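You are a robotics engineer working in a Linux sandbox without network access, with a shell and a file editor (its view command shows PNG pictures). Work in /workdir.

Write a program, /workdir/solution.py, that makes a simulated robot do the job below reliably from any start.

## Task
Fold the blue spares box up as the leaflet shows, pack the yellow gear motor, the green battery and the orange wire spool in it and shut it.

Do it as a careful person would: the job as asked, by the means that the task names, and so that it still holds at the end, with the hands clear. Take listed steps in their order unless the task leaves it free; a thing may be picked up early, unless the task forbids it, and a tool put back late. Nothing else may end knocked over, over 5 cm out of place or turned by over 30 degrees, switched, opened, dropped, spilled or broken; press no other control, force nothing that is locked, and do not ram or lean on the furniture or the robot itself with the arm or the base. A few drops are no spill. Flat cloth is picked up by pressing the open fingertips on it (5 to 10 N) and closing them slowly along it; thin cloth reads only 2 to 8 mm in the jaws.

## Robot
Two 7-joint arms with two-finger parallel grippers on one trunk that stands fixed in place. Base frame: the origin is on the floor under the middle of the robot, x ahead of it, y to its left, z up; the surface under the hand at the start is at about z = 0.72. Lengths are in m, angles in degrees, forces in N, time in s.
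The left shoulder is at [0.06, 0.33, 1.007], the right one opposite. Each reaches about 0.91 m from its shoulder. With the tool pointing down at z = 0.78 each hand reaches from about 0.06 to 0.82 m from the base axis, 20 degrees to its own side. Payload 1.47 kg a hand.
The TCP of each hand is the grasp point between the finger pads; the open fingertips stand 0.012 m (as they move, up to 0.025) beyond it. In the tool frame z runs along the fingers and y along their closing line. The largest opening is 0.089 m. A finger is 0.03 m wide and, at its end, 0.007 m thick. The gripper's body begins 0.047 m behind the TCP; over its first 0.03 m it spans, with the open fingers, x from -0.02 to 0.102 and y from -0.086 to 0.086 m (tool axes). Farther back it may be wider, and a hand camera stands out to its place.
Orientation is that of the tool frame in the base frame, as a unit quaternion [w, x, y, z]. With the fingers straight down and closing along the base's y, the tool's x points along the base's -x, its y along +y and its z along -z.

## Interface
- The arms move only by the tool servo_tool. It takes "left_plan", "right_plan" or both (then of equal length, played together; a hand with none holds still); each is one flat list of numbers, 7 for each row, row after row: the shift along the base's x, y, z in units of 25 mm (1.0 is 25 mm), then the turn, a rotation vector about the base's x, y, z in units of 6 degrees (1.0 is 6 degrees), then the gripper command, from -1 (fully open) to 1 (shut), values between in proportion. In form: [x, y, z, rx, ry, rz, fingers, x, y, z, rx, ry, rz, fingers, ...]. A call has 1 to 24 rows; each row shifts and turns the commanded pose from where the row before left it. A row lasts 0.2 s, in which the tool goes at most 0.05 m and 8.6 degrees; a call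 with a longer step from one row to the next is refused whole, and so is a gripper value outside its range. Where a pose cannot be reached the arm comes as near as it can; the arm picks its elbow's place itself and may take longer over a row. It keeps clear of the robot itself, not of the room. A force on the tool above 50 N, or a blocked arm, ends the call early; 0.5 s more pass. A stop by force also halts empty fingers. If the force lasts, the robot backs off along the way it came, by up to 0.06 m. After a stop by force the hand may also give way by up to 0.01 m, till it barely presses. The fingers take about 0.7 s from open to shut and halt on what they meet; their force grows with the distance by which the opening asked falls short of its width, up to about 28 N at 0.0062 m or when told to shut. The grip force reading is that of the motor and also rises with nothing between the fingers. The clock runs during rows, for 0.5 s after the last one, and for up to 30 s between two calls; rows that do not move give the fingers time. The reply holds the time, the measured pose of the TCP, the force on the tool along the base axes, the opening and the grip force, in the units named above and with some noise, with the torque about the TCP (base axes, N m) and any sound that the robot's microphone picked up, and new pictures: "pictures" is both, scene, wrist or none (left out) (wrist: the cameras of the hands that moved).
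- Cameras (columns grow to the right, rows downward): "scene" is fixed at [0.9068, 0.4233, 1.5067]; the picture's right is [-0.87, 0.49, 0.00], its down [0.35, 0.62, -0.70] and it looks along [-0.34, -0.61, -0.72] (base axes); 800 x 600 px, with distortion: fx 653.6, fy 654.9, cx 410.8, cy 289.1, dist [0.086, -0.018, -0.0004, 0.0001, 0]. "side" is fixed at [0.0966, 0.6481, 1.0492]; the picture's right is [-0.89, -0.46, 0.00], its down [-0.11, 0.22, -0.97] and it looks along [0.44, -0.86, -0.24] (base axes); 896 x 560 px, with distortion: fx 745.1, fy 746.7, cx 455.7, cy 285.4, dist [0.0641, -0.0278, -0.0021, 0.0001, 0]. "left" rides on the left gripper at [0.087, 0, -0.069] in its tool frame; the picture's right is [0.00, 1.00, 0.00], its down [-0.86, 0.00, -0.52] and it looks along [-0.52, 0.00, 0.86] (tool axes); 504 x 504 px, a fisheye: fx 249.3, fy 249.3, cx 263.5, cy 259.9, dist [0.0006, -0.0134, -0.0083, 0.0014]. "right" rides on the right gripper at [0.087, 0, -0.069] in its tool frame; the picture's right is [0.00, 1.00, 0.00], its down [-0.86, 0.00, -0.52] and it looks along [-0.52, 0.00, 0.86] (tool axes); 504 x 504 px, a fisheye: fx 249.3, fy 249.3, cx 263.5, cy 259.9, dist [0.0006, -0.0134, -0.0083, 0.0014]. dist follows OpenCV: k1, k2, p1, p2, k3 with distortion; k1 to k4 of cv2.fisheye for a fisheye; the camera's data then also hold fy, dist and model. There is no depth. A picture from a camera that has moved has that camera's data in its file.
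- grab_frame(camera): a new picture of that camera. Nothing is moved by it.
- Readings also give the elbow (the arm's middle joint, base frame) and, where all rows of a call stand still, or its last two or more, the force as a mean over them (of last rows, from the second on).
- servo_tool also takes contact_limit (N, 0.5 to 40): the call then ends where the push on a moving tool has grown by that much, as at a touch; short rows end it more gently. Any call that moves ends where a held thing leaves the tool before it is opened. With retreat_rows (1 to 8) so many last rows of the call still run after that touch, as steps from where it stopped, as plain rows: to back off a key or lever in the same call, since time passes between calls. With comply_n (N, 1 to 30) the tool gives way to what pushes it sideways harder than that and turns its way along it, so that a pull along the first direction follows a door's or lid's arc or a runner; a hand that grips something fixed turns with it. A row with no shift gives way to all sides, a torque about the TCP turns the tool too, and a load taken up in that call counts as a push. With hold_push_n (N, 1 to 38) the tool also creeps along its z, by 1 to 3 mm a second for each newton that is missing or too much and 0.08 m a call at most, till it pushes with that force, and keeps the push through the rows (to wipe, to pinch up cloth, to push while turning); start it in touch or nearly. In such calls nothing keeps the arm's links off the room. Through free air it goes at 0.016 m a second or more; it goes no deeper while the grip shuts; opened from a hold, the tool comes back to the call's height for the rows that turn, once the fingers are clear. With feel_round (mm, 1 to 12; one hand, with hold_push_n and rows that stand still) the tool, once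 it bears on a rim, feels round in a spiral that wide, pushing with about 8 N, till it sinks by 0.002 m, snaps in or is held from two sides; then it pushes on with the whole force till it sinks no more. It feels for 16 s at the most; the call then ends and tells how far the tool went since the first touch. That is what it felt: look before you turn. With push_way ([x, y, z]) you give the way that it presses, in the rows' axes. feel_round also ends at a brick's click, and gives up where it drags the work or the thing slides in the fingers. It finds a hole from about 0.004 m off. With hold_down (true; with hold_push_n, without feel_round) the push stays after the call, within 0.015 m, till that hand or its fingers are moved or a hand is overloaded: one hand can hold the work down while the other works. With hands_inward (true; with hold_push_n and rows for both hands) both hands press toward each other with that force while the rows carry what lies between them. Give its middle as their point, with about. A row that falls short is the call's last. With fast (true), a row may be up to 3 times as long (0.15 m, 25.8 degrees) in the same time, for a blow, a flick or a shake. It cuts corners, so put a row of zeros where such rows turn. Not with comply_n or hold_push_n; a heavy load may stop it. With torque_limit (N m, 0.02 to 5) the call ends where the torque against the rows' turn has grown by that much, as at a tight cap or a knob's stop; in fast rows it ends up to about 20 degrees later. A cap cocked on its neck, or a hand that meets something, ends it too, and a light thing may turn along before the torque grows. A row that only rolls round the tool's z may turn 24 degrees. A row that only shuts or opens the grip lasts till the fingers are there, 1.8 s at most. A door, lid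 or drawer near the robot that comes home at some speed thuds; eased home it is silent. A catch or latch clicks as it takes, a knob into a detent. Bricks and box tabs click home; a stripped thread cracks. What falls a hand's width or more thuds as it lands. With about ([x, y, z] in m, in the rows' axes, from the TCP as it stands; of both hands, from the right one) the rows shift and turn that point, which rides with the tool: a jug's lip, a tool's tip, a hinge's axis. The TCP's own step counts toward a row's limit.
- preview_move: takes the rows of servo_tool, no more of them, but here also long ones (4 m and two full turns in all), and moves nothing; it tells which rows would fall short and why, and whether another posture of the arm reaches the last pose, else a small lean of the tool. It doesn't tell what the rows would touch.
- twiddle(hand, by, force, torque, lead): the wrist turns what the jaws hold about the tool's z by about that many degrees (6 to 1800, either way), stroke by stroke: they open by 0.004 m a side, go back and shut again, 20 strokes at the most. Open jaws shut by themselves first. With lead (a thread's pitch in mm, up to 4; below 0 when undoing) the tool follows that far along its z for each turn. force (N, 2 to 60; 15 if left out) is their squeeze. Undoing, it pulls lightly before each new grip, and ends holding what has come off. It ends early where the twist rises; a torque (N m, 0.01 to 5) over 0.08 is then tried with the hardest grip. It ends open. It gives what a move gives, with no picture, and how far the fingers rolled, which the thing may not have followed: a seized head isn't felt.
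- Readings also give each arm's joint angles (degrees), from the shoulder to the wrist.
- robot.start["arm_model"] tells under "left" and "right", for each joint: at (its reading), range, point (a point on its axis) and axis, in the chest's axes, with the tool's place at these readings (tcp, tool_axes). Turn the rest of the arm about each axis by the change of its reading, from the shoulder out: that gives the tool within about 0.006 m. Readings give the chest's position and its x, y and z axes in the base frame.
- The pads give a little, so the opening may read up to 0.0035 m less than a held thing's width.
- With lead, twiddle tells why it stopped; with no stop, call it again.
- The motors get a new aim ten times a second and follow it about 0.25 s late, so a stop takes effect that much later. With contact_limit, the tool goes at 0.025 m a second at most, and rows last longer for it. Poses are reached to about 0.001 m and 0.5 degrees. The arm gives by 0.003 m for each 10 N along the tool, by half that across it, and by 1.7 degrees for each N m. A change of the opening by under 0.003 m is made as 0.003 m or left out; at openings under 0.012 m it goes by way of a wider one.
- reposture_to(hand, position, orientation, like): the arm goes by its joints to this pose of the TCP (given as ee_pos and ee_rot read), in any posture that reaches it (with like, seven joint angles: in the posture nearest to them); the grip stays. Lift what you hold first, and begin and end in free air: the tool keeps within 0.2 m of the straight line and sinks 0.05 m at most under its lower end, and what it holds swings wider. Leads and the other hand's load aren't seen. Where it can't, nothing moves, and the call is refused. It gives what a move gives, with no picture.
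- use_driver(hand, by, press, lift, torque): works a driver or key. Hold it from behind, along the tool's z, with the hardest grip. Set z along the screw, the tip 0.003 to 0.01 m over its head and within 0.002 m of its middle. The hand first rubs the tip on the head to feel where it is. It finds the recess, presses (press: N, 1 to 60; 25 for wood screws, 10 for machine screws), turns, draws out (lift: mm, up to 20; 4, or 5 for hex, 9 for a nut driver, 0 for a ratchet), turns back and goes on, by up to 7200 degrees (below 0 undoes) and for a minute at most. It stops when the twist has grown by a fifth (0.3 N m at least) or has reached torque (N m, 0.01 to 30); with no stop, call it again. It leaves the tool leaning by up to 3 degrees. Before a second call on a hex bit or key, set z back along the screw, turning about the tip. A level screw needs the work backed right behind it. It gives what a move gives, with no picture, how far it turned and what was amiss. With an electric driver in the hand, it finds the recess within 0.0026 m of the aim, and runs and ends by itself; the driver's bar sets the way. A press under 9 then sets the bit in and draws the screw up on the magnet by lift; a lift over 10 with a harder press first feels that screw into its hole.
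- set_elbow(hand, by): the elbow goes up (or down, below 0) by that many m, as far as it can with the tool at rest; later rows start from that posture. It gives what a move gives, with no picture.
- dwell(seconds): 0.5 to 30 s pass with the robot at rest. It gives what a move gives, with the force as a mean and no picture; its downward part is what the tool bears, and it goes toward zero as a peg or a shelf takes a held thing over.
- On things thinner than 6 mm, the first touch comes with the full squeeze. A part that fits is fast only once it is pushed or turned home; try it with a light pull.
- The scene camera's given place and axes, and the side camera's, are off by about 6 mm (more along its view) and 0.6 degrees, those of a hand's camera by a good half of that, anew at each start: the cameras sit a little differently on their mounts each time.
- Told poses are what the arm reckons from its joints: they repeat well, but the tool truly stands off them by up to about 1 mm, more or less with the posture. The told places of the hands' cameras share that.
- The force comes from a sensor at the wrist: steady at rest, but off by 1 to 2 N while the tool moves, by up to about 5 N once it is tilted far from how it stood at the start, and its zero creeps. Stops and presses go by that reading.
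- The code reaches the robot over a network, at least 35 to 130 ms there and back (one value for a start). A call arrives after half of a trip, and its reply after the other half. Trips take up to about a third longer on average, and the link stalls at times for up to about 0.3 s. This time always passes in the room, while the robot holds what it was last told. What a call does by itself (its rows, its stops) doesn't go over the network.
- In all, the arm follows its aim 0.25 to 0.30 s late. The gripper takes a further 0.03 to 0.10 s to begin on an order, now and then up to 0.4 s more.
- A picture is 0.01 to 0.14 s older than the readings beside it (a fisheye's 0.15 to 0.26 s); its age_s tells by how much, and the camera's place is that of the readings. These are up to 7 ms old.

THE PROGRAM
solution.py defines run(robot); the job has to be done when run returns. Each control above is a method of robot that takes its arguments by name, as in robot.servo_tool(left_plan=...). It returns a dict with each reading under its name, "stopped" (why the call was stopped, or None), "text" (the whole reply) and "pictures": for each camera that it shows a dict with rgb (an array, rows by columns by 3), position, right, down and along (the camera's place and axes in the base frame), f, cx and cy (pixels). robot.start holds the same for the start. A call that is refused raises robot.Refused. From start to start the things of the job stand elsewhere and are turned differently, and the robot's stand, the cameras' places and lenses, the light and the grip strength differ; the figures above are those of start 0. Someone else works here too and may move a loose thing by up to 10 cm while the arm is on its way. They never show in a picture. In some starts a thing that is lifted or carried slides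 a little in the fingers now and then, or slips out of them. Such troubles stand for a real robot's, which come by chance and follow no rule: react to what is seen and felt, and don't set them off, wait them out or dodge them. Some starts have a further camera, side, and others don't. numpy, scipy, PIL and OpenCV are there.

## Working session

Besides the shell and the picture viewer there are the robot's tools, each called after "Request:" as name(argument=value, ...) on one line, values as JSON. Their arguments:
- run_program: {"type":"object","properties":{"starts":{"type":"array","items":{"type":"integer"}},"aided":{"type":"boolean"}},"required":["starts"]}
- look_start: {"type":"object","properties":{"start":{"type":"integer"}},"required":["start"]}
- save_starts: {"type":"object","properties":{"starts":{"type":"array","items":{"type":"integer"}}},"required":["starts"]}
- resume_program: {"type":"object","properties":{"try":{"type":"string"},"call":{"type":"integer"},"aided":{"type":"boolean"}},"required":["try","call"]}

Start 0 reads:
time_s: 0.0
left_ee_pos: [0.5579, 0.1339, 0.9562]
left_ee_rot: [0.0, 0.0, 1.0, 0.0]
left_ft_force: [0.0, 0.0, 0.0]
left_moment: [0.0, 0.0, 0.0]
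left_finger_gap: 0.0888
left_grasp_force: 0.0
left_joint angles: [5.9, 13.5, 17.3, 102.6, -4.4, 64.5, -155.4]
left_elbow: [0.1748, 0.303, 1.2801]
right_ee_pos: [0.4165, -0.3342, 1.016]
right_ee_rot: [0.0, 0.0, 1.0, 0.0]
right_ft_force: [0.0, 0.0, 0.0]
right_moment: [0.0, 0.0, 0.0]
right_finger_gap: 0.0888
right_grasp_force: 0.1
right_joint angles: [-59.8, -37.5, 46.3, 130.4, 26.6, 78.8, 154.4]
right_elbow: [0.018, -0.182, 1.2621]
chest position: [-0.0001, 0.0, 1.0071]
chest axes: [[1.0, 0.0004, 0.0], [-0.0004, 1.0, 0.0], [0.0, 0.0, 1.0]]
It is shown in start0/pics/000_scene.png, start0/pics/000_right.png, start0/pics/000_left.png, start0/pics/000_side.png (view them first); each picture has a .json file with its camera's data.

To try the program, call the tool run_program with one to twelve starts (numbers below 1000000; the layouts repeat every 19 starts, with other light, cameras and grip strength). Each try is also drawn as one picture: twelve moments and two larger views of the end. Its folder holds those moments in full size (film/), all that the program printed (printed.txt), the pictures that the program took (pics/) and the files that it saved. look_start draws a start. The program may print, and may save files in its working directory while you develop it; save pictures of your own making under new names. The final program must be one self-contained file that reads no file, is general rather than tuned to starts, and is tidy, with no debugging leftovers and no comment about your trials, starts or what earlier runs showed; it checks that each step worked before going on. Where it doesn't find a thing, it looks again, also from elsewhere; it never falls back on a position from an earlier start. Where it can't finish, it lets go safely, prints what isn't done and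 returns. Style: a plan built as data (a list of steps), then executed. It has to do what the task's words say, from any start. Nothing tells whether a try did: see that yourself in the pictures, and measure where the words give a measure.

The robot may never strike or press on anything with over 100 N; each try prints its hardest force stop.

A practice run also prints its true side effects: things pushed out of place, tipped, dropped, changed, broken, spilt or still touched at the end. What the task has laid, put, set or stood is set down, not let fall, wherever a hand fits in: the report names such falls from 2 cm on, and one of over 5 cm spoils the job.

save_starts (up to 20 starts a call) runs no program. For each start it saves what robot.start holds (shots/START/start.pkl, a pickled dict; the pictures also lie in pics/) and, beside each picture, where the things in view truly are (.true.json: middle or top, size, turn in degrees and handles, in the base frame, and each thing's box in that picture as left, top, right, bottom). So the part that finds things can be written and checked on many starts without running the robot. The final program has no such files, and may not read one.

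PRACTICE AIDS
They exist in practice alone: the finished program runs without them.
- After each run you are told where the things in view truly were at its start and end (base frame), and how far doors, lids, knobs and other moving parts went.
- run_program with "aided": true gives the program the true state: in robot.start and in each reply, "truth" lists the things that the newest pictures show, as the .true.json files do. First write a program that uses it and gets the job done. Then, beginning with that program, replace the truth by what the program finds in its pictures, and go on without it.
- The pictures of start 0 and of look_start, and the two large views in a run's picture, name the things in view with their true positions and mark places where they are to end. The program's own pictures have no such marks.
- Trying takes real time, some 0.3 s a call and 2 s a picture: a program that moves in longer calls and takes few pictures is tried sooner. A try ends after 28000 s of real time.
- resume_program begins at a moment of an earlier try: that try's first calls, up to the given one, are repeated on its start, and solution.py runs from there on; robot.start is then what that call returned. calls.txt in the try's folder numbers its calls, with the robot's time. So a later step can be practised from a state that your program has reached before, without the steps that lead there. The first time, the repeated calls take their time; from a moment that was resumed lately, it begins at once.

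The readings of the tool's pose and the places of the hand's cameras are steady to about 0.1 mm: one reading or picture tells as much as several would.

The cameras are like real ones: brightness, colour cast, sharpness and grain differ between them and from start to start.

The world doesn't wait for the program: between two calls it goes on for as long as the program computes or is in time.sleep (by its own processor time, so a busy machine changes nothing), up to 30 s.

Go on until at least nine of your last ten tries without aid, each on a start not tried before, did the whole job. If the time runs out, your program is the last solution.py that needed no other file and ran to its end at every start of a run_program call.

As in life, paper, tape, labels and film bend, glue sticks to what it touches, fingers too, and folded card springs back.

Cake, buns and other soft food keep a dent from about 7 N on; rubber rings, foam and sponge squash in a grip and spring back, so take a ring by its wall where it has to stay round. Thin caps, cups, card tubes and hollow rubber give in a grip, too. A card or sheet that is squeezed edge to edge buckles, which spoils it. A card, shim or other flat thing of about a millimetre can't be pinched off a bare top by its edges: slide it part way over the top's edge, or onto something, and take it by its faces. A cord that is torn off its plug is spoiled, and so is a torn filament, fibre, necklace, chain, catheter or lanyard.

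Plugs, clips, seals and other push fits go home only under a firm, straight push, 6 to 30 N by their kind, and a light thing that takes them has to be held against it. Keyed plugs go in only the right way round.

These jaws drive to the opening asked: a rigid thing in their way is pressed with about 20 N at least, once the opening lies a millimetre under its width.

```bash
cd /workdir; ls -laR . | head -60; cat start0/pics/*.json; nproc; free -g; python3 -c "import numpy, scipy, cv2, PIL; print(numpy.__version__, scipy.__version__, cv2.__version__)"; pip list 2>/dev/null
```

```text
.:
total 16
drwxr-xr-x  4 agent agent 4096 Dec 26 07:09 .
drwxr-xr-x 22 root  root  4096 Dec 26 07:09 ..
drwxr-xr-x  2 agent agent 4096 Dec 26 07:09 pics
drwxr-xr-x  3 agent agent 4096 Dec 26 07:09 start0

./pics:
total 8
drwxr-xr-x 2 agent agent 4096 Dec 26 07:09 .
drwxr-xr-x 4 agent agent 4096 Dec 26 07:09 ..

./start0:
total 12
drwxr-xr-x 3 agent agent 4096 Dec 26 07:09 .
drwxr-xr-x 4 agent agent 4096 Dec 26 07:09 ..
drwxr-xr-x 2 agent agent 4096 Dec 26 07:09 pics

./start0/pics:
total 2052
drwxr-xr-x 2 agent agent   4096 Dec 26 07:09 .
drwxr-xr-x 3 agent agent   4096 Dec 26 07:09 ..
-rw-r--r-- 1 agent agent    273 Jan  1  1970 000_left.json
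-rw-r--r-- 1 agent agent 374225 Jan  1  1970 000_left.png
-rw-r--r-- 1 agent agent    275 Jan  1  1970 000_right.json
-rw-r--r-- 1 agent agent 383250 Jan  1  1970 000_right.png
-rw-r--r-- 1 agent agent    275 Jan  1  1970 000_scene.json
-rw-r--r-- 1 agent agent 722536 Jan  1  1970 000_scene.png
-rw-r--r-- 1 agent agent    276 Jan  1  1970 000_side.json
-rw-r--r-- 1 agent agent 588714 Jan  1  1970 000_side.png
{"position": [0.4712, 0.1327, 1.0263], "right": [0.0004, 1.0, -0.0003], "down": [0.8553, -0.0001, 0.5182], "along": [0.5182, -0.0005, -0.8553], "f": 249.3, "cx": 263.5, "cy": 259.9, "fy": 249.3, "dist": [0.0006, -0.0134, -0.0083, 0.0014], "model": "fisheye", "age_s": 0.23}{"position": [0.3308, -0.3339, 1.0857], "right": [0.0006, 1.0, -0.0004], "down": [0.8553, -0.0003, 0.5181], "along": [0.5181, -0.0006, -0.8553], "f": 249.3, "cx": 263.5, "cy": 259.9, "fy": 249.3, "dist": [0.0006, -0.0134, -0.0083, 0.0014], "model": "fisheye", "age_s": 0.213}{"position": [0.9068, 0.4233, 1.5067], "right": [-0.8719, 0.4896, 0.0], "down": [0.3507, 0.6245, -0.6978], "along": [-0.3417, -0.6084, -0.7163], "f": 653.6, "cx": 410.8, "cy": 289.1, "fy": 654.9, "dist": [0.086, -0.018, -0.0004, 0.0001, 0], "model": "radial", "age_s": 0.044}{"position": [0.0966, 0.6481, 1.0492], "right": [-0.8893, -0.4572, 0.0], "down": [-0.1112, 0.2164, -0.97], "along": [0.4435, -0.8626, -0.2433], "f": 745.1, "cx": 455.7, "cy": 285.4, "fy": 746.7, "dist": [0.0641, -0.0278, -0.0021, 0.0001, 0], "model": "radial", "age_s": 0.039}2
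               total        used        free      shared  buff/cache   available
Mem:               3           0           3           0           0           3
Swap:              0           0           0
2.3.5 1.16.1 4.12.0
```

View /workdir/start0/pics/000_scene.png

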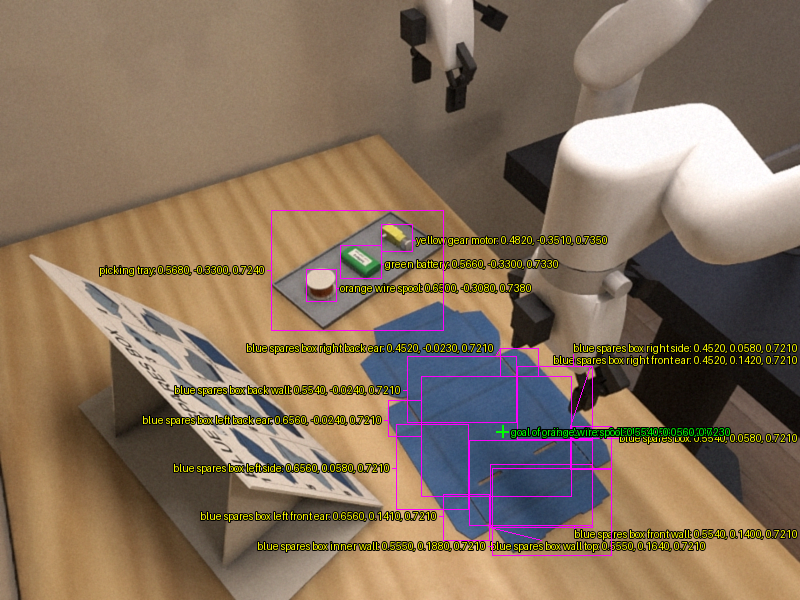

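View /workdir/start0/pics/000_side.png

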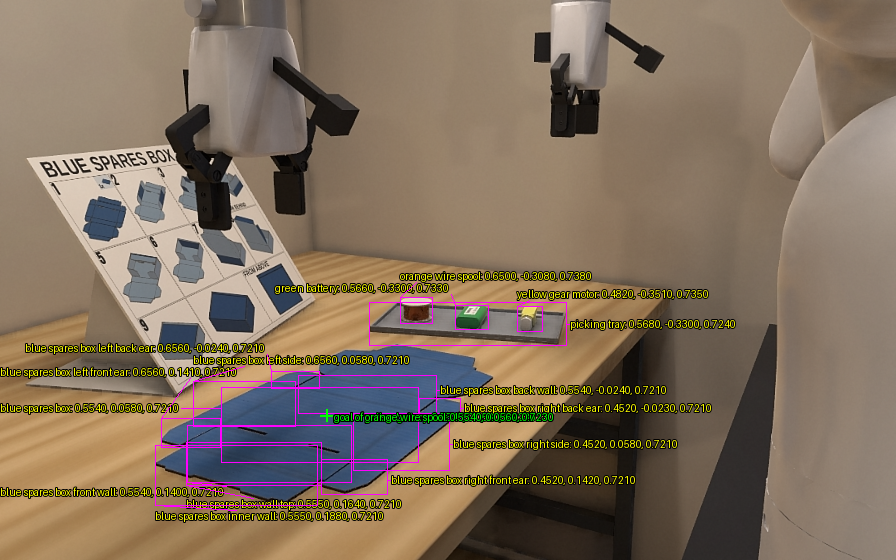

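View /workdir/start0/pics/000_left.png

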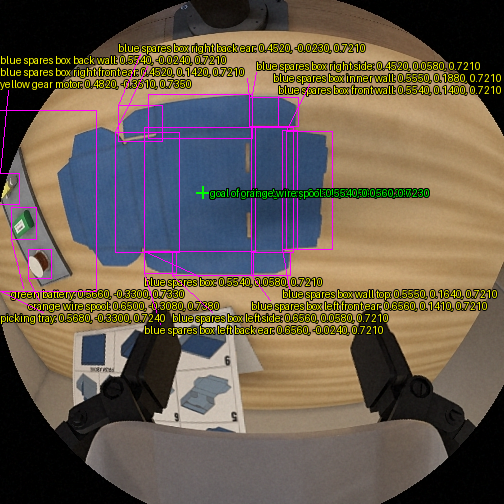

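View /workdir/start0/pics/000_right.png

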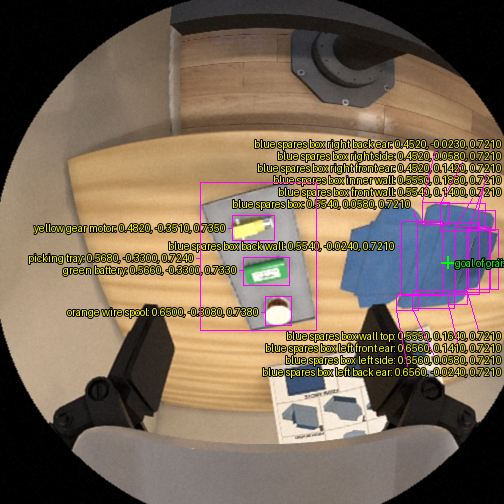

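Request:
save_starts(starts=[0,1,2,3,4,5,6,7,8,9,10,11,12,13,14,15,16,17,18])

```text
shots/0: start.pkl, pics/000_scene.true.json, pics/000_right.true.json, pics/000_left.true.json, pics/000_side.true.json
shots/1: start.pkl, pics/000_scene.true.json, pics/000_right.true.json, pics/000_left.true.json, pics/000_side.true.json
shots/2: start.pkl, pics/000_scene.true.json, pics/000_right.true.json, pics/000_left.true.json, pics/000_side.true.json
shots/3: start.pkl, pics/000_scene.true.json, pics/000_right.true.json, pics/000_left.true.json, pics/000_side.true.json
shots/4: start.pkl, pics/000_scene.true.json, pics/000_right.true.json, pics/000_left.true.json, pics/000_side.true.json
shots/5: start.pkl, pics/000_scene.true.json, pics/000_right.true.json, pics/000_left.true.json, pics/000_side.true.json
shots/6: start.pkl, pics/000_scene.true.json, pics/000_right.true.json, pics/000_left.true.json, pics/000_side.true.json
shots/7: start.pkl, pics/000_scene.true.json, pics/000_right.true.json, pics/000_left.true.json, pics/000_side.true.json
shots/8: start.pkl, pics/000_scene.true.json, pics/000_right.true.json, pics/000_left.true.json, pics/000_side.true.json
shots/9: start.pkl, pics/000_scene.true.json, pics/000_right.true.json, pics/000_left.true.json, pics/000_side.true.json
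shots/10: start.pkl, pics/000_scene.true.json, pics/000_right.true.json, pics/000_left.true.json, pics/000_side.true.json
shots/11: start.pkl, pics/000_scene.true.json, pics/000_right.true.json, pics/000_left.true.json, pics/000_side.true.json
shots/12: start.pkl, pics/000_scene.true.json, pics/000_right.true.json, pics/000_left.true.json, pics/000_side.true.json
shots/13: start.pkl, pics/000_scene.true.json, pics/000_right.true.json, pics/000_left.true.json, pics/000_side.true.json
shots/14: start.pkl, pics/000_scene.true.json, pics/000_right.true.json, pics/000_left.true.json, pics/000_side.true.json
shots/15: start.pkl, pics/000_scene.true.json, pics/000_right.true.json, pics/000_left.true.json, pics/000_side.true.json
shots/16: start.pkl, pics/000_scene.true.json, pics/000_right.true.json, pics/000_left.true.json, pics/000_side.true.json
shots/17: start.pkl, pics/000_scene.true.json, pics/000_right.true.json, pics/000_left.true.json, pics/000_side.true.json
shots/18: start.pkl, pics/000_scene.true.json, pics/000_right.true.json, pics/000_left.true.json, pics/000_side.true.json
```

```bash
cd /workdir; ls shots/0 shots/0/pics; cat shots/0/pics/000_scene.true.json; echo; python3 -c "
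import pickle
d=pickle.load(open('shots/0/start.pkl','rb'))
for k,v in d.items():
    if k=='pictures':
        for c,p in v.items(): print(c,{a:(b if a!='rgb' else b.shape) for a,b in p.items()})
    else: print(k,repr(v))
"
```

```text
shots/0:
pics
start.pkl

shots/0/pics:
000_left.json
000_left.png
000_left.true.json
000_right.json
000_right.png
000_right.true.json
000_scene.json
000_scene.png
000_scene.true.json
000_side.json
000_side.png
000_side.true.json
{"time_s": 0.0, "things": [{"name": "blue spares box", "centre": [0.554, 0.058, 0.721], "size": [0.163, 0.123, 0.003], "yaw": 180.0, "tilt": 0, "foot_top_z": [0.72, 0.723], "box": [421, 376, 571, 496]}, {"name": "yellow gear motor", "centre": [0.482, -0.351, 0.735], "size": [0.036, 0.061, 0.022], "yaw": 15.0, "tilt": 0, "foot_top_z": [0.724, 0.746], "box": [381, 224, 412, 251]}, {"name": "blue spares box inside", "top": [0.554, 0.056, 0.723], "size": [0.136, 0.086], "yaw": 180.0}, {"name": "green battery", "centre": [0.566, -0.33, 0.733], "size": [0.068, 0.037, 0.019], "yaw": -75.0, "tilt": 0, "foot_top_z": [0.724, 0.743], "box": [340, 245, 381, 278]}, {"name": "orange wire spool", "centre": [0.65, -0.308, 0.738], "size": [0.048, 0.048, 0.028], "yaw": -75.0, "tilt": 0, "foot_top_z": [0.724, 0.752], "box": [306, 269, 336, 301]}, {"name": "blue spares box front wall", "centre": [0.554, 0.14, 0.721], "moves": "turns", "axis": [1.0, 0.0, 0.0], "pivot": [0.554, 0.12, 0.721], "now": -0.0, "shut_open": [90.0, 0.0], "box": [469, 440, 592, 525]}, {"name": "blue spares box wall top", "centre": [0.555, 0.164, 0.721], "moves": "turns", "axis": [1.0, 0.0, 0.0], "pivot": [0.554, 0.161, 0.721], "now": -0.0, "shut_open": [90.0, 0.0], "box": [490, 464, 592, 527]}, {"name": "blue spares box inner wall", "centre": [0.555, 0.188, 0.721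], "handles": [[0.555, 0.2, 0.721]], "moves": "turns", "axis": [1.0, 0.0, 0.0], "pivot": [0.555, 0.167, 0.721], "now": 0.0, "shut_open": [90.0, 0.0], "box": [492, 468, 611, 555]}, {"name": "blue spares box left front ear", "centre": [0.656, 0.141, 0.721], "handles": [[0.648, 0.161, 0.721]], "moves": "turns", "axis": [1.0, 0.0, 0.0], "pivot": [0.657, 0.116, 0.721], "now": -0.0, "shut_open": [90.0, 0.0], "box": [443, 494, 489, 540]}, {"name": "blue spares box right front ear", "centre": [0.452, 0.142, 0.721], "handles": [[0.457, 0.162, 0.721]], "moves": "turns", "axis": [1.0, 0.0, 0.0], "pivot": [0.452, 0.117, 0.721], "now": -0.0, "shut_open": [90.0, 0.0], "box": [570, 426, 611, 469]}, {"name": "blue spares box left side", "centre": [0.656, 0.058, 0.721], "moves": "turns", "axis": [0.0, -1.0, 0.0], "pivot": [0.636, 0.058, 0.721], "now": 0.0, "shut_open": [90.0, 0.0], "box": [396, 424, 468, 509]}, {"name": "blue spares box right side", "centre": [0.452, 0.058, 0.721], "moves": "turns", "axis": [0.0, 1.0, 0.0], "pivot": [0.473, 0.058, 0.721], "now": 0.0, "shut_open": [90.0, 0.0], "box": [517, 366, 592, 439]}, {"name": "blue spares box back wall", "centre": [0.554, -0.024, 0.721], "moves": "turns", "axis": [-1.0, 0.0, 0.0], "pivot": [0.554, -0.004, 0.721], "now": -0.0, "shut_open": [90.0, 0.0], "box": [407, 356, 516, 422]}, {"name": "blue spares box left back ear", "centre": [0.656, -0.024, 0.721], "handles": [[0.647, -0.041, 0.721]], "moves": "turns", "axis": [-1.0, 0.0, 0.0], "pivot": [0.657, -0.001, 0.721], "now": 0.0, "shut_open": [90.0, 0.0], "box": [388, 400, 421, 436]}, {"name": "blue spares box right back ear", "centre": [0.452, -0.023, 0.721], "handles": [[0.456, -0.04, 0.721]], "moves": "turns", "axis": [-1.0, 0.0, 0.0], "pivot": [0.451, 0.0, 0.721], "now": 0.0, "shut_open":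 [90.0, 0.0], "box": [500, 348, 538, 376]}, {"name": "picking tray", "centre": [0.568, -0.33, 0.724], "size": [0.136, 0.276, 0.009], "yaw": -75.0, "tilt": 0, "foot_top_z": [0.72, 0.729], "box": [271, 210, 443, 330]}]}
stopped None
text 'time_s: 0.0\nleft_ee_pos: [0.5579, 0.1339, 0.9562]\nleft_ee_rot: [0.0, 0.0, 1.0, 0.0]\nleft_ft_force: [0.0, 0.0, 0.0]\nleft_moment: [0.0, 0.0, 0.0]\nleft_finger_gap: 0.0888\nleft_grasp_force: 0.0\nleft_joint angles: [5.9, 13.5, 17.3, 102.6, -4.4, 64.5, -155.4]\nleft_elbow: [0.1748, 0.303, 1.2801]\nright_ee_pos: [0.4165, -0.3342, 1.016]\nright_ee_rot: [0.0, 0.0, 1.0, 0.0]\nright_ft_force: [0.0, 0.0, 0.0]\nright_moment: [0.0, 0.0, 0.0]\nright_finger_gap: 0.0888\nright_grasp_force: 0.1\nright_joint angles: [-59.8, -37.5, 46.3, 130.4, 26.6, 78.8, 154.4]\nright_elbow: [0.018, -0.182, 1.2621]\nchest position: [-0.0001, 0.0, 1.0071]\nchest axes: [[1.0, 0.0004, 0.0], [-0.0004, 1.0, 0.0], [0.0, 0.0, 1.0]]'
time_s 0.0
left_ee_pos [0.5579, 0.1339, 0.9562]
left_ee_rot [0.0, 0.0, 1.0, 0.0]
left_ft_force [0.0, 0.0, 0.0]
left_moment [0.0, 0.0, 0.0]
left_finger_gap 0.0888
left_grasp_force 0.0
left_joint angles [5.9, 13.5, 17.3, 102.6, -4.4, 64.5, -155.4]
left_elbow [0.1748, 0.303, 1.2801]
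right_ee_pos [0.4165, -0.3342, 1.016]
right_ee_rot [0.0, 0.0, 1.0, 0.0]
right_ft_force [0.0, 0.0, 0.0]
right_moment [0.0, 0.0, 0.0]
right_finger_gap 0.0888
right_grasp_force 0.1
right_joint angles [-59.8, -37.5, 46.3, 130.4, 26.6, 78.8, 154.4]
right_elbow [0.018, -0.182, 1.2621]
chest position [-0.0001, 0.0, 1.0071]
chest axes [[1.0, 0.0004, 0.0], [-0.0004, 1.0, 0.0], [0.0, 0.0, 1.0]]
scene {'position': array([0.9068, 0.4233, 1.5067]), 'right': array([-0.8719,  0.4896,  0.    ]), 'down': array([ 0.3507,  0.6245, -0.6978]), 'along': array([-0.3417, -0.6084, -0.7163]), 'f': 653.6, 'cx': 410.8, 'cy': 289.1, 'fy': 654.9, 'dist': array([ 0.086 , -0.018 , -0.0004,  0.0001,  0.    ]), 'model': 'radial', 'age_s': 0.044, 'rgb': (600, 800, 3)}
right {'position': array([ 0.3308, -0.3339,  1.0857]), 'right': array([ 6.e-04,  1.e+00, -4.e-04]), 'down': array([ 8.553e-01, -3.000e-04,  5.181e-01]), 'along': array([ 5.181e-01, -6.000e-04, -8.553e-01]), 'f': 249.3, 'cx': 263.5, 'cy': 259.9, 'fy': 249.3, 'dist': array([ 0.0006, -0.0134, -0.0083,  0.0014]), 'model': 'fisheye', 'age_s': 0.213, 'rgb': (504, 504, 3)}
left {'position': array([0.4712, 0.1327, 1.0263]), 'right': array([ 4.e-04,  1.e+00, -3.e-04]), 'down': array([ 8.553e-01, -1.000e-04,  5.182e-01]), 'along': array([ 5.182e-01, -5.000e-04, -8.553e-01]), 'f': 249.3, 'cx': 263.5, 'cy': 259.9, 'fy': 249.3, 'dist': array([ 0.0006, -0.0134, -0.0083,  0.0014]), 'model': 'fisheye', 'age_s': 0.23, 'rgb': (504, 504, 3)}
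side {'position': array([0.0966, 0.6481, 1.0492]), 'right': array([-0.8893, -0.4572,  0.    ]), 'down': array([-0.1112,  0.2164, -0.97  ]), 'along': array([ 0.4435, -0.8626, -0.2433]), 'f': 745.1, 'cx': 455.7, 'cy': 285.4, 'fy': 746.7, 'dist': array([ 0.0641, -0.0278, -0.0021,  0.0001,  0.    ]), 'model': 'radial', 'age_s': 0.039, 'rgb': (560, 896, 3)}
arm_model {'left': {'at': [5.89, 13.49, 17.26, 102.58, -4.4, 64.55, -155.39], 'range': [[-175.0, 175.0], [-116.0, 118.0], [-175.0, 175.0], [-3.0, 181.0], [-175.0, 175.0], [-95.0, 178.0], [-175.0, 175.0]], 'point': [[0.06, 0.33, 0.0], [0.06, 0.33, 0.0], [0.128, 0.323, 0.2849], [0.1749, 0.3025, 0.2732], [0.4888, 0.1653, 0.196], [0.4888, 0.1653, 0.196], [0.5579, 0.1337, 0.099]], 'axis': [[0.0, 0.0, -1.0], [0.1027, 0.9947, 0.0], [-0.2321, 0.024, -0.9724], [0.385, 0.9203, -0.0692], [-0.8212, 0.3759, 0.4293], [0.4162, 0.9093, 0.0], [-0.0004, 0.0001, 1.0]], 'slides': [False, False, False, False, False, False, False], 'tcp': [0.558, 0.1337, -0.0508], 'tool_axes': [[-1.0, -0.0003, -0.0004], [-0.0003, 1.0, -0.0001], [0.0004, -0.0001, -1.0]]}, 'right': {'at': [-59.78, -37.49, 46.32, 130.43, 26.65, 78.76, 154.35], 'range': [[-175.0, 175.0], [-116.0, 118.0], [-175.0, 175.0], [-3.0, 181.0], [-175.0, 175.0], [-95.0, 178.0], [-175.0, 175.0]], 'point': [[0.06, -0.33, 0.0], [0.06, -0.33, 0.0], [-0.0298, -0.1759, 0.2325], [0.0175, -0.1817, 0.2546], [0.3476, -0.3015, 0.2558], [0.3476, -0.3015, 0.2558], [0.4162, -0.3344, 0.1589]], 'axis': [[0.0, 0.0, 1.0], [0.8641, 0.5033, 0.0], [-0.3063, 0.5259, 0.7935], [0.3079, 0.8435, -0.4401], [0.8843, -0.4244, -0.1946], [0.4326, 0.9016, -0.0002], [0.0003, -0.0004, -1.0]], 'slides': [False, False, False, False, False, False, False], 'tcp': [0.4162, -0.3345, 0.0091], 'tool_axes': [[-1.0, -0.0002, -0.0003],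 [-0.0002, 1.0, -0.0004], [0.0003, -0.0004, -1.0]]}}
```

View /workdir/shots/0/pics/000_scene.png

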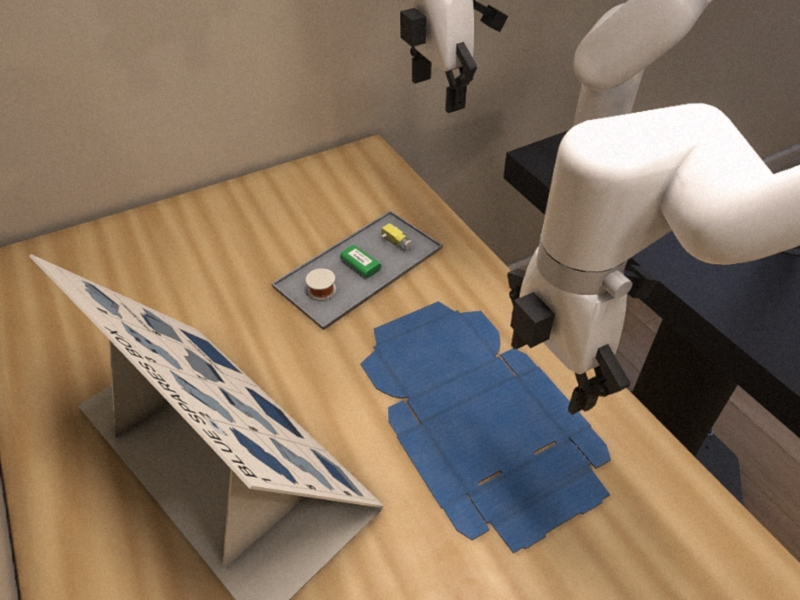

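View /workdir/shots/0/pics/000_side.png

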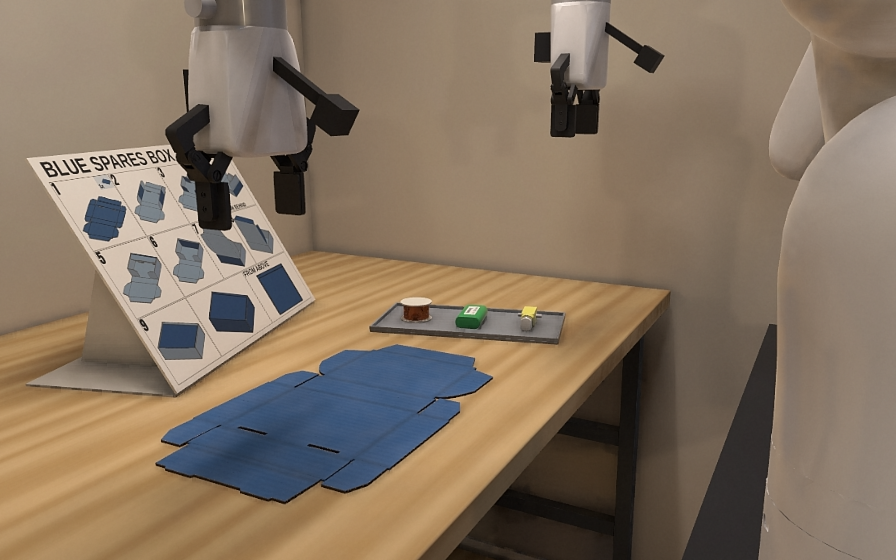

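```bash
cd /workdir; cat > tools_sum.py <<'E'
import json,glob,pickle,numpy as np
for s in range(19):
    T={}
    for f in glob.glob(f'shots/{s}/pics/*.true.json'):
        for t in json.load(open(f))['things']: T[t['name']]=t
    d=pickle.load(open(f'shots/{s}/start.pkl','rb'))
    print('==',s,list(d['pictures']),d['left_ee_pos'],d['right_ee_pos'],d['chest position'],d['pictures']['scene']['position'])
    for n,t in T.items():
        if 'size' in t: print('   ',n,t.get('centre',t.get('top')),t['size'],t['yaw'],t.get('foot_top_z'))
    print([n for n in T if 'size' not in T[n]] if s==0 else len(T))
E
python3 tools_sum.py
python3 - <<'E'
from PIL import Image
ims=[Image.open(f'/workdir/shots/{s}/pics/000_scene.png').resize((400,300)) for s in range(19)]
W=Image.new('RGB',(2000,1200))
for i,m in enumerate(ims): W.paste(m,((i%5)*400,(i//5)*300))
W.save('/workdir/pics/all_scene.png')
E
```

```text
== 0 ['scene', 'right', 'left', 'side'] [0.5579, 0.1339, 0.9562] [0.4165, -0.3342, 1.016] [-0.0001, 0.0, 1.0071] [0.9068 0.4233 1.5067]
    blue spares box [0.554, 0.058, 0.721] [0.163, 0.123, 0.003] 180.0 [0.72, 0.723]
    yellow gear motor [0.482, -0.351, 0.735] [0.036, 0.061, 0.022] 15.0 [0.724, 0.746]
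    blue spares box inside [0.554, 0.056, 0.723] [0.136, 0.086] 180.0 None
    green battery [0.566, -0.33, 0.733] [0.068, 0.037, 0.019] -75.0 [0.724, 0.743]
    orange wire spool [0.65, -0.308, 0.738] [0.048, 0.048, 0.028] -75.0 [0.724, 0.752]
    picking tray [0.568, -0.33, 0.724] [0.136, 0.276, 0.009] -75.0 [0.72, 0.729]
['blue spares box front wall', 'blue spares box wall top', 'blue spares box inner wall', 'blue spares box left front ear', 'blue spares box right front ear', 'blue spares box left side', 'blue spares box right side', 'blue spares box back wall', 'blue spares box left back ear', 'blue spares box right back ear']
== 1 ['scene', 'right', 'left', 'side'] [0.5272, 0.0939, 1.0186] [0.4162, -0.2026, 1.0267] [-0.0, 0.0002, 1.0072] [-0.0182 -0.4404  1.4572]
    blue spares box [0.404, 0.122, 0.721] [0.163, 0.123, 0.003] 5.0 [0.72, 0.723]
    yellow gear motor [0.504, -0.145, 0.735] [0.036, 0.061, 0.022] -154.0 [0.724, 0.746]
    blue spares box inside [0.404, 0.123, 0.723] [0.136, 0.086] 5.0 None
    green battery [0.426, -0.182, 0.733] [0.068, 0.037, 0.019] 116.0 [0.724, 0.743]
    orange wire spool [0.348, -0.22, 0.738] [0.048, 0.048, 0.028] 116.0 [0.724, 0.752]
    box leaflet [0.703, 0.026, 0.853] [0.42, 0.193, 0.265] -90.0 [0.72, 0.985]
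    picking tray [0.424, -0.183, 0.724] [0.136, 0.276, 0.009] 116.0 [0.72, 0.729]
16
== 2 ['scene', 'right', 'left', 'side'] [0.4621, 0.1885, 0.9549] [0.4392, -0.1464, 1.0044] [0.0001, -0.0001, 1.007] [ 0.8606 -0.3703  1.484 ]
    blue spares box [0.482, 0.108, 0.721] [0.163, 0.123, 0.003] 54.0 [0.72, 0.723]
    yellow gear motor [0.619, -0.111, 0.735] [0.036, 0.061, 0.022] -169.0 [0.724, 0.746]
    blue spares box inside [0.481, 0.109, 0.723] [0.136, 0.086] 54.0 None
    green battery [0.534, -0.125, 0.733] [0.068, 0.037, 0.019] 101.0 [0.724, 0.743]
    orange wire spool [0.448, -0.142, 0.738] [0.048, 0.048, 0.028] 101.0 [0.724, 0.752]
16
== 3 ['scene', 'right', 'left', 'side'] [0.3884, 0.0422, 1.0623] [0.4937, -0.4166, 0.969] [0.0, 0.0, 1.007] [0.3515 0.4374 1.4927]
    blue spares box [0.444, 0.013, 0.721] [0.163, 0.123, 0.003] -54.0 [0.72, 0.723]
    yellow gear motor [0.548, -0.174, 0.735] [0.036, 0.061, 0.022] -103.0 [0.724, 0.746]
    blue spares box inside [0.445, 0.014, 0.723] [0.136, 0.086] -54.0 None
    green battery [0.526, -0.257, 0.733] [0.068, 0.037, 0.019] 167.0 [0.724, 0.743]
    orange wire spool [0.506, -0.342, 0.738] [0.048, 0.048, 0.028] 167.0 [0.724, 0.752]
    picking tray [0.526, -0.259, 0.724] [0.136, 0.276, 0.009] 167.0 [0.72, 0.729]
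16
== 4 ['scene', 'right', 'left', 'side'] [0.5363, 0.1537, 0.9757] [0.5005, -0.4043, 0.9768] [-0.0, 0.0001, 1.007] [0.3113 0.6021 1.4333]
    blue spares box [0.489, 0.028, 0.721] [0.163, 0.123, 0.003] 43.0 [0.72, 0.723]
    yellow gear motor [0.61, -0.225, 0.735] [0.036, 0.061, 0.022] -180.0 [0.724, 0.746]
    blue spares box inside [0.488, 0.029, 0.723] [0.136, 0.086] 43.0 None
    green battery [0.524, -0.224, 0.733] [0.068, 0.037, 0.019] 90.0 [0.724, 0.743]
    orange wire spool [0.437, -0.224, 0.738] [0.048, 0.048, 0.028] 90.0 [0.724, 0.752]
    picking tray [0.522, -0.224, 0.724] [0.136, 0.276, 0.009] 90.0 [0.72, 0.729]
16
== 5 ['scene', 'right', 'left', 'side'] [0.4476, 0.2511, 1.0308] [0.6091, -0.267, 0.9867] [-0.0001, 0.0001, 1.0069] [0.4886 1.0235 1.58  ]
    blue spares box [0.508, 0.16, 0.721] [0.163, 0.123, 0.003] -107.0 [0.72, 0.723]
    yellow gear motor [0.516, -0.081, 0.735] [0.036, 0.061, 0.022] -12.0 [0.724, 0.746]
    blue spares box inside [0.51, 0.16, 0.723] [0.136, 0.086] -107.0 None
    green battery [0.6, -0.1, 0.733] [0.068, 0.037, 0.019] -102.0 [0.724, 0.743]
    orange wire spool [0.685, -0.118, 0.738] [0.048, 0.048, 0.028] -102.0 [0.724, 0.752]
    picking tray [0.602, -0.101, 0.724] [0.136, 0.276, 0.009] -102.0 [0.72, 0.729]
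16
== 6 ['scene', 'right', 'left', 'side'] [0.5595, 0.2368, 0.9736] [0.4108, -0.213, 1.0632] [0.0001, 0.0001, 1.0071] [1.018  0.5328 1.3412]
    blue spares box [0.527, 0.143, 0.721] [0.163, 0.123, 0.003] -60.0 [0.72, 0.723]
    yellow gear motor [0.677, -0.087, 0.735] [0.036, 0.061, 0.022] -113.0 [0.724, 0.746]
    blue spares box inside [0.528, 0.144, 0.723] [0.136, 0.086] -60.0 None
    green battery [0.642, -0.166, 0.733] [0.068, 0.037, 0.019] 157.0 [0.724, 0.743]
    orange wire spool [0.609, -0.246, 0.738] [0.048, 0.048, 0.028] 157.0 [0.724, 0.752]
16
== 7 ['scene', 'right', 'left', 'side'] [0.4446, 0.1283, 1.0372] [0.4646, -0.2863, 1.0249] [0.0001, 0.0, 1.0069] [0.0496 0.5932 1.3258]
    blue spares box [0.462, 0.052, 0.721] [0.163, 0.123, 0.003] 26.0 [0.72, 0.723]
    yellow gear motor [0.567, -0.24, 0.735] [0.036, 0.061, 0.022] 160.0 [0.724, 0.746]
    blue spares box inside [0.461, 0.054, 0.723] [0.136, 0.086] 26.0 None
    green battery [0.487, -0.209, 0.733] [0.068, 0.037, 0.019] 70.0 [0.724, 0.743]
    orange wire spool [0.405, -0.18, 0.738] [0.048, 0.048, 0.028] 70.0 [0.724, 0.752]
    picking tray [0.485, -0.209, 0.724] [0.136, 0.276, 0.009] 70.0 [0.72, 0.729]
16
== 8 ['scene', 'right', 'left', 'side'] [0.4531, 0.0943, 0.9827] [0.3999, -0.2326, 1.0558] [0.0001, -0.0001, 1.007] [ 0.0666 -0.4238  1.5252]
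    blue spares box [0.363, 0.038, 0.721] [0.163, 0.123, 0.003] -92.0 [0.72, 0.723]
    yellow gear motor [0.534, -0.153, 0.735] [0.036, 0.061, 0.022] -176.0 [0.724, 0.746]
    blue spares box inside [0.364, 0.038, 0.723] [0.136, 0.086] -92.0 None
    green battery [0.448, -0.156, 0.733] [0.068, 0.037, 0.019] 94.0 [0.724, 0.743]
    orange wire spool [0.361, -0.162, 0.738] [0.048, 0.048, 0.028] 94.0 [0.724, 0.752]
16
== 9 ['scene', 'right', 'left', 'side'] [0.4616, 0.031, 0.9692] [0.3835, -0.2588, 1.0635] [0.0001, 0.0001, 1.007] [0.0329 0.5367 1.3784]
    blue spares box [0.434, 0.119, 0.721] [0.163, 0.123, 0.003] 156.0 [0.72, 0.723]
    yellow gear motor [0.473, -0.215, 0.735] [0.036, 0.061, 0.022] -52.0 [0.724, 0.746]
    blue spares box inside [0.433, 0.118, 0.723] [0.136, 0.086] 156.0 None
    green battery [0.525, -0.283, 0.733] [0.068, 0.037, 0.019] -142.0 [0.724, 0.743]
    orange wire spool [0.578, -0.352, 0.738] [0.048, 0.048, 0.028] -142.0 [0.724, 0.752]
16
== 10 ['scene', 'right', 'left', 'side'] [0.4795, 0.2167, 0.9784] [0.4335, -0.1618, 0.9994] [0.0, 0.0001, 1.007] [0.8876 0.6468 1.4345]
    blue spares box [0.562, 0.166, 0.721] [0.163, 0.123, 0.003] 47.0 [0.72, 0.723]
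    yellow gear motor [0.546, -0.257, 0.735] [0.036, 0.061, 0.022] 84.0 [0.724, 0.746]
    blue spares box inside [0.561, 0.167, 0.723] [0.136, 0.086] 47.0 None
    green battery [0.556, -0.171, 0.733] [0.068, 0.037, 0.019] -6.0 [0.724, 0.743]
    orange wire spool [0.565, -0.085, 0.738] [0.048, 0.048, 0.028] -6.0 [0.724, 0.752]
    picking tray [0.556, -0.169, 0.724] [0.136, 0.276, 0.009] -6.0 [0.72, 0.729]
16
== 11 ['scene', 'right', 'left', 'side'] [0.4623, 0.0191, 1.0109] [0.4472, -0.4591, 1.0131] [0.0003, 0.0001, 1.007] [0.8524 0.4035 1.4266]
    blue spares box [0.48, -0.029, 0.721] [0.163, 0.123, 0.003] -16.0 [0.72, 0.723]
    yellow gear motor [0.617, -0.308, 0.735] [0.036, 0.061, 0.022] 180.0 [0.724, 0.746]
    blue spares box inside [0.481, -0.027, 0.723] [0.136, 0.086] -16.0 None
    green battery [0.531, -0.306, 0.733] [0.068, 0.037, 0.019] 90.0 [0.724, 0.743]
    orange wire spool [0.444, -0.305, 0.738] [0.048, 0.048, 0.028] 90.0 [0.724, 0.752]
16
== 12 ['scene', 'right', 'left', 'side'] [0.4783, 0.2381, 0.9574] [0.5547, -0.3248, 1.033] [0.0001, -0.0002, 1.007] [0.4632 0.7635 1.3396]
    blue spares box [0.339, 0.117, 0.721] [0.163, 0.123, 0.003] -24.0 [0.72, 0.723]
    yellow gear motor [0.431, -0.141, 0.735] [0.036, 0.061, 0.022] -179.0 [0.724, 0.746]
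    blue spares box inside [0.339, 0.119, 0.723] [0.136, 0.086] -24.0 None
    green battery [0.345, -0.142, 0.733] [0.068, 0.037, 0.019] 91.0 [0.724, 0.743]
    orange wire spool [0.258, -0.144, 0.738] [0.048, 0.048, 0.028] 91.0 [0.724, 0.752]
    box leaflet [0.735, 0.043, 0.853] [0.42, 0.193, 0.265] -110.0 [0.72, 0.985]
16
== 13 ['scene', 'right', 'left', 'side'] [0.4859, 0.3203, 0.983] [0.4536, -0.0891, 1.0241] [0.0001, 0.0001, 1.007] [0.1804 0.7807 1.4211]
    blue spares box [0.499, 0.235, 0.721] [0.163, 0.123, 0.003] -60.0 [0.72, 0.723]
    yellow gear motor [0.489, -0.038, 0.735] [0.036, 0.061, 0.022] -111.0 [0.724, 0.746]
    blue spares box inside [0.501, 0.236, 0.723] [0.136, 0.086] -60.0 None
    green battery [0.457, -0.118, 0.733] [0.068, 0.037, 0.019] 159.0 [0.724, 0.743]
    orange wire spool [0.426, -0.199, 0.738] [0.048, 0.048, 0.028] 159.0 [0.724, 0.752]
    picking tray [0.456, -0.12, 0.724] [0.136, 0.276, 0.009] 159.0 [0.72, 0.729]
16
== 14 ['scene', 'right', 'left', 'side'] [0.418, 0.1992, 1.0633] [0.4159, -0.2026, 1.0453] [-0.0, 0.0, 1.0071] [0.0398 0.9764 1.469 ]
    blue spares box [0.511, 0.142, 0.721] [0.163, 0.123, 0.003] -44.0 [0.72, 0.723]
    yellow gear motor [0.545, -0.076, 0.735] [0.036, 0.061, 0.022] -58.0 [0.724, 0.746]
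    blue spares box inside [0.512, 0.143, 0.723] [0.136, 0.086] -44.0 None
    green battery [0.589, -0.15, 0.733] [0.068, 0.037, 0.019] -148.0 [0.724, 0.743]
    orange wire spool [0.634, -0.224, 0.738] [0.048, 0.048, 0.028] -148.0 [0.724, 0.752]
    picking tray [0.59, -0.152, 0.724] [0.136, 0.276, 0.009] -148.0 [0.72, 0.729]
16
== 15 ['scene', 'right', 'left', 'side'] [0.4765, 0.2418, 0.966] [0.5469, -0.2206, 0.9554] [-0.0, -0.0, 1.0068] [ 0.0983 -0.234   1.6091]
    blue spares box [0.517, 0.193, 0.721] [0.163, 0.123, 0.003] 99.0 [0.72, 0.723]
    yellow gear motor [0.497, -0.051, 0.735] [0.036, 0.061, 0.022] -41.0 [0.724, 0.746]
    blue spares box inside [0.515, 0.193, 0.723] [0.136, 0.086] 99.0 None
    green battery [0.561, -0.109, 0.733] [0.068, 0.037, 0.019] -131.0 [0.724, 0.743]
    orange wire spool [0.626, -0.166, 0.738] [0.048, 0.048, 0.028] -131.0 [0.724, 0.752]
    picking tray [0.562, -0.11, 0.724] [0.136, 0.276, 0.009] -131.0 [0.72, 0.729]
16
== 16 ['scene', 'right', 'left', 'side'] [0.4659, 0.2611, 1.0074] [0.4312, -0.1684, 1.05] [0.0001, -0.0001, 1.0068] [ 0.662  -0.4236  1.5513]
    blue spares box [0.495, 0.175, 0.721] [0.163, 0.123, 0.003] 36.0 [0.72, 0.723]
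    yellow gear motor [0.381, -0.097, 0.735] [0.036, 0.061, 0.022] -18.0 [0.724, 0.746]
    blue spares box inside [0.494, 0.176, 0.723] [0.136, 0.086] 36.0 None
    green battery [0.462, -0.125, 0.733] [0.068, 0.037, 0.019] -108.0 [0.724, 0.743]
    orange wire spool [0.545, -0.152, 0.738] [0.048, 0.048, 0.028] -108.0 [0.724, 0.752]
    picking tray [0.464, -0.126, 0.724] [0.136, 0.276, 0.009] -108.0 [0.72, 0.729]
16
== 17 ['scene', 'right', 'left', 'side'] [0.4499, 0.1098, 1.0021] [0.405, -0.3017, 1.0613] [-0.0001, 0.0002, 1.007] [0.2165 0.6407 1.3063]
    blue spares box [0.452, 0.123, 0.721] [0.163, 0.123, 0.003] 111.0 [0.72, 0.723]
    yellow gear motor [0.353, -0.284, 0.735] [0.036, 0.061, 0.022] 70.0 [0.724, 0.746]
    blue spares box inside [0.45, 0.122, 0.723] [0.136, 0.086] 111.0 None
    green battery [0.385, -0.204, 0.733] [0.068, 0.037, 0.019] -20.0 [0.724, 0.743]
    orange wire spool [0.415, -0.123, 0.738] [0.048, 0.048, 0.028] -20.0 [0.724, 0.752]
16
== 18 ['scene', 'right', 'left', 'side'] [0.4351, 0.4712, 1.0361] [0.3905, 0.0316, 1.0624] [-0.0002, 0.0, 1.007] [0.1515 0.9016 1.3465]
    blue spares box [0.394, 0.276, 0.721] [0.163, 0.123, 0.003] -44.0 [0.72, 0.723]
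    yellow gear motor [0.267, 0.053, 0.735] [0.036, 0.061, 0.022] -22.0 [0.724, 0.746]
    blue spares box inside [0.396, 0.277, 0.723] [0.136, 0.086] -44.0 None
    green battery [0.346, 0.019, 0.733] [0.068, 0.037, 0.019] -112.0 [0.724, 0.743]
    orange wire spool [0.427, -0.014, 0.738] [0.048, 0.048, 0.028] -112.0 [0.724, 0.752]
    picking tray [0.348, 0.018, 0.724] [0.136, 0.276, 0.009] -112.0 [0.72, 0.729]
16
```

View /workdir/pics/all_scene.png

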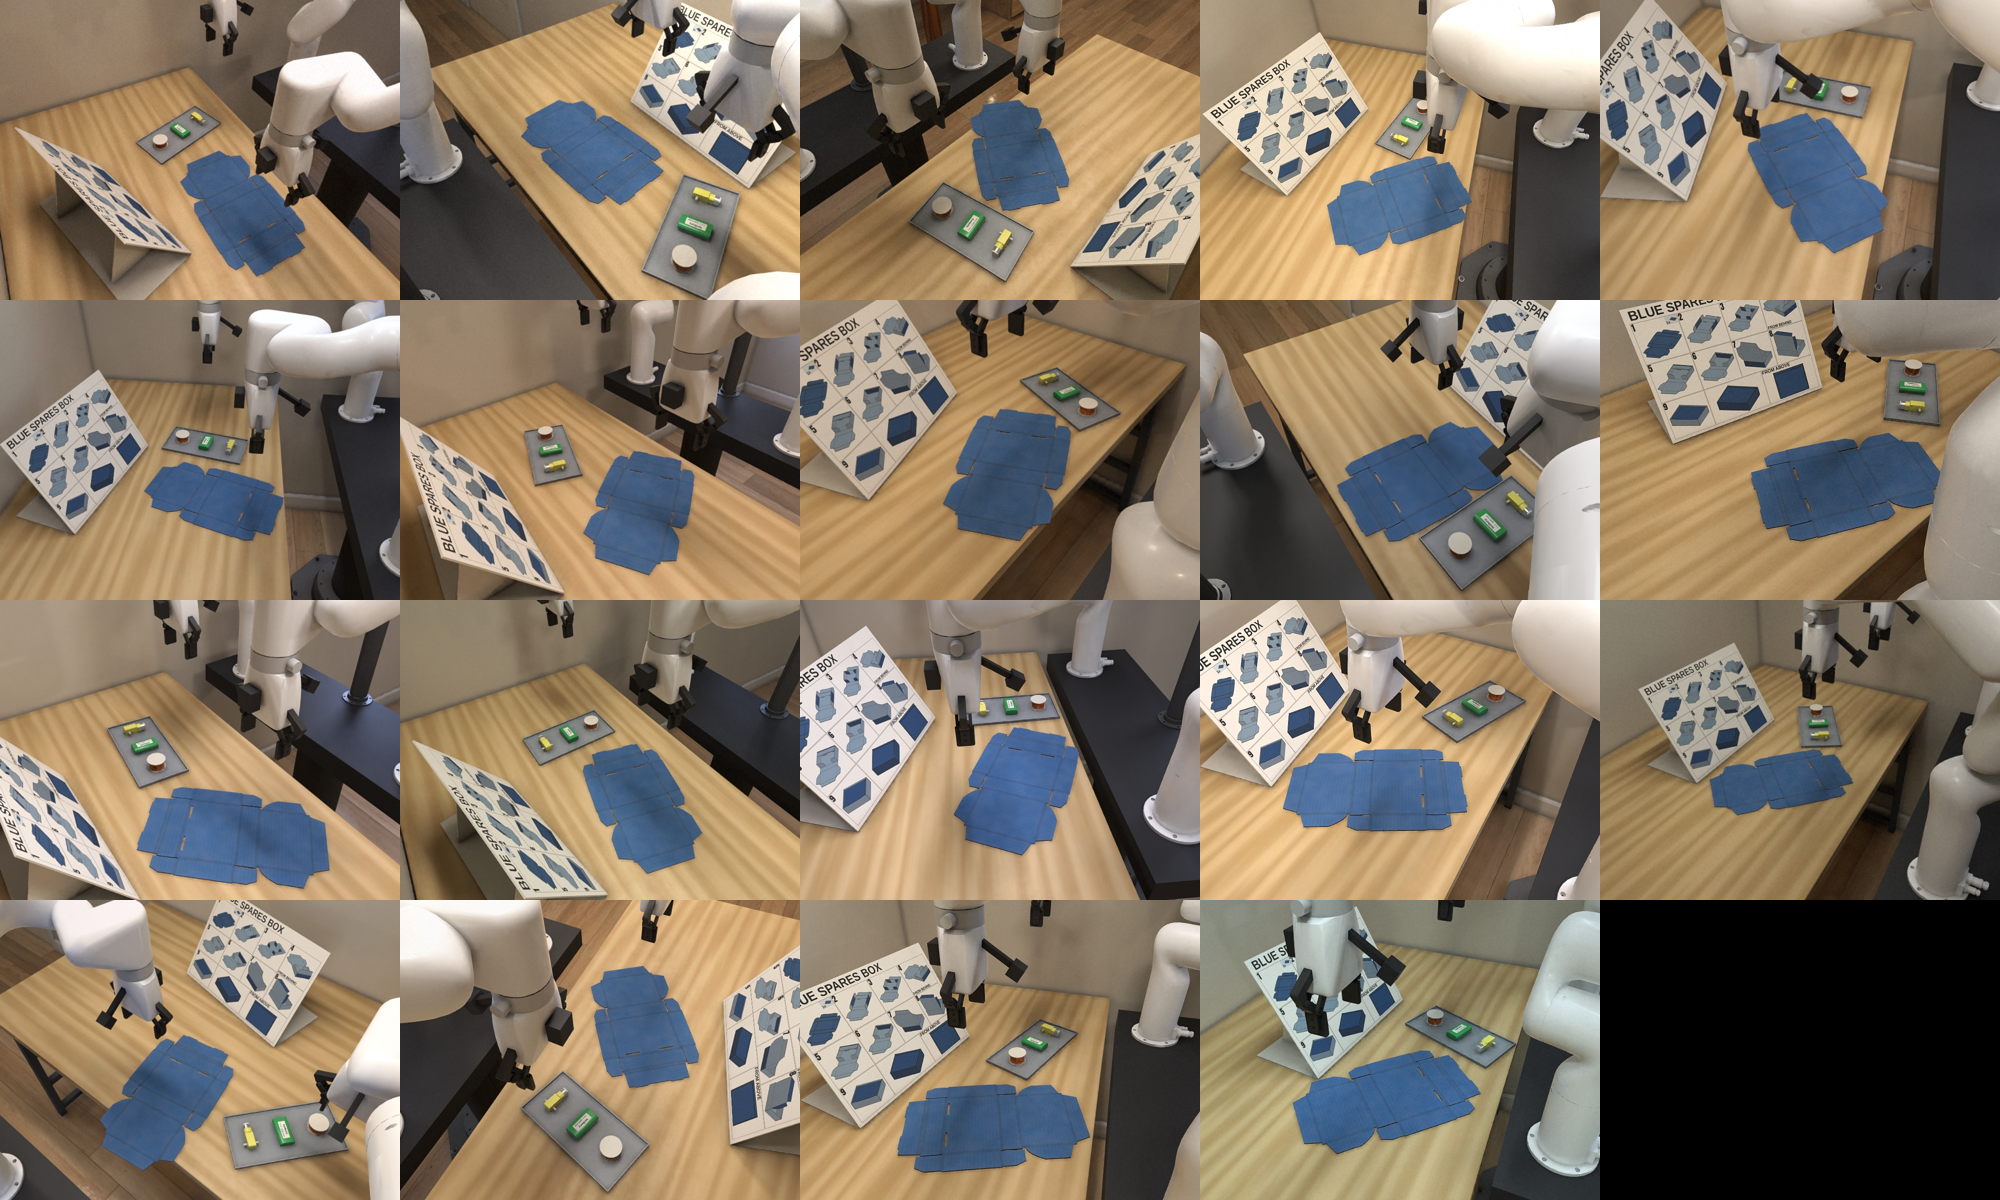

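```bash
cd /workdir; python3 - <<'E'
from PIL import Image
ims=[Image.open(f'/workdir/shots/{s}/pics/000_side.png').resize((400,250)) for s in range(19)]
W=Image.new('RGB',(2000,1000))
for i,m in enumerate(ims): W.paste(m,((i%5)*400,(i//5)*250))
W.save('/workdir/pics/all_side.png')
Image.open('/workdir/shots/9/pics/000_scene.png').crop((0,0,500,320)).resize((1750,1120),Image.LANCZOS).save('/workdir/pics/leaf9.png')
E
```

```text
(no output)
```

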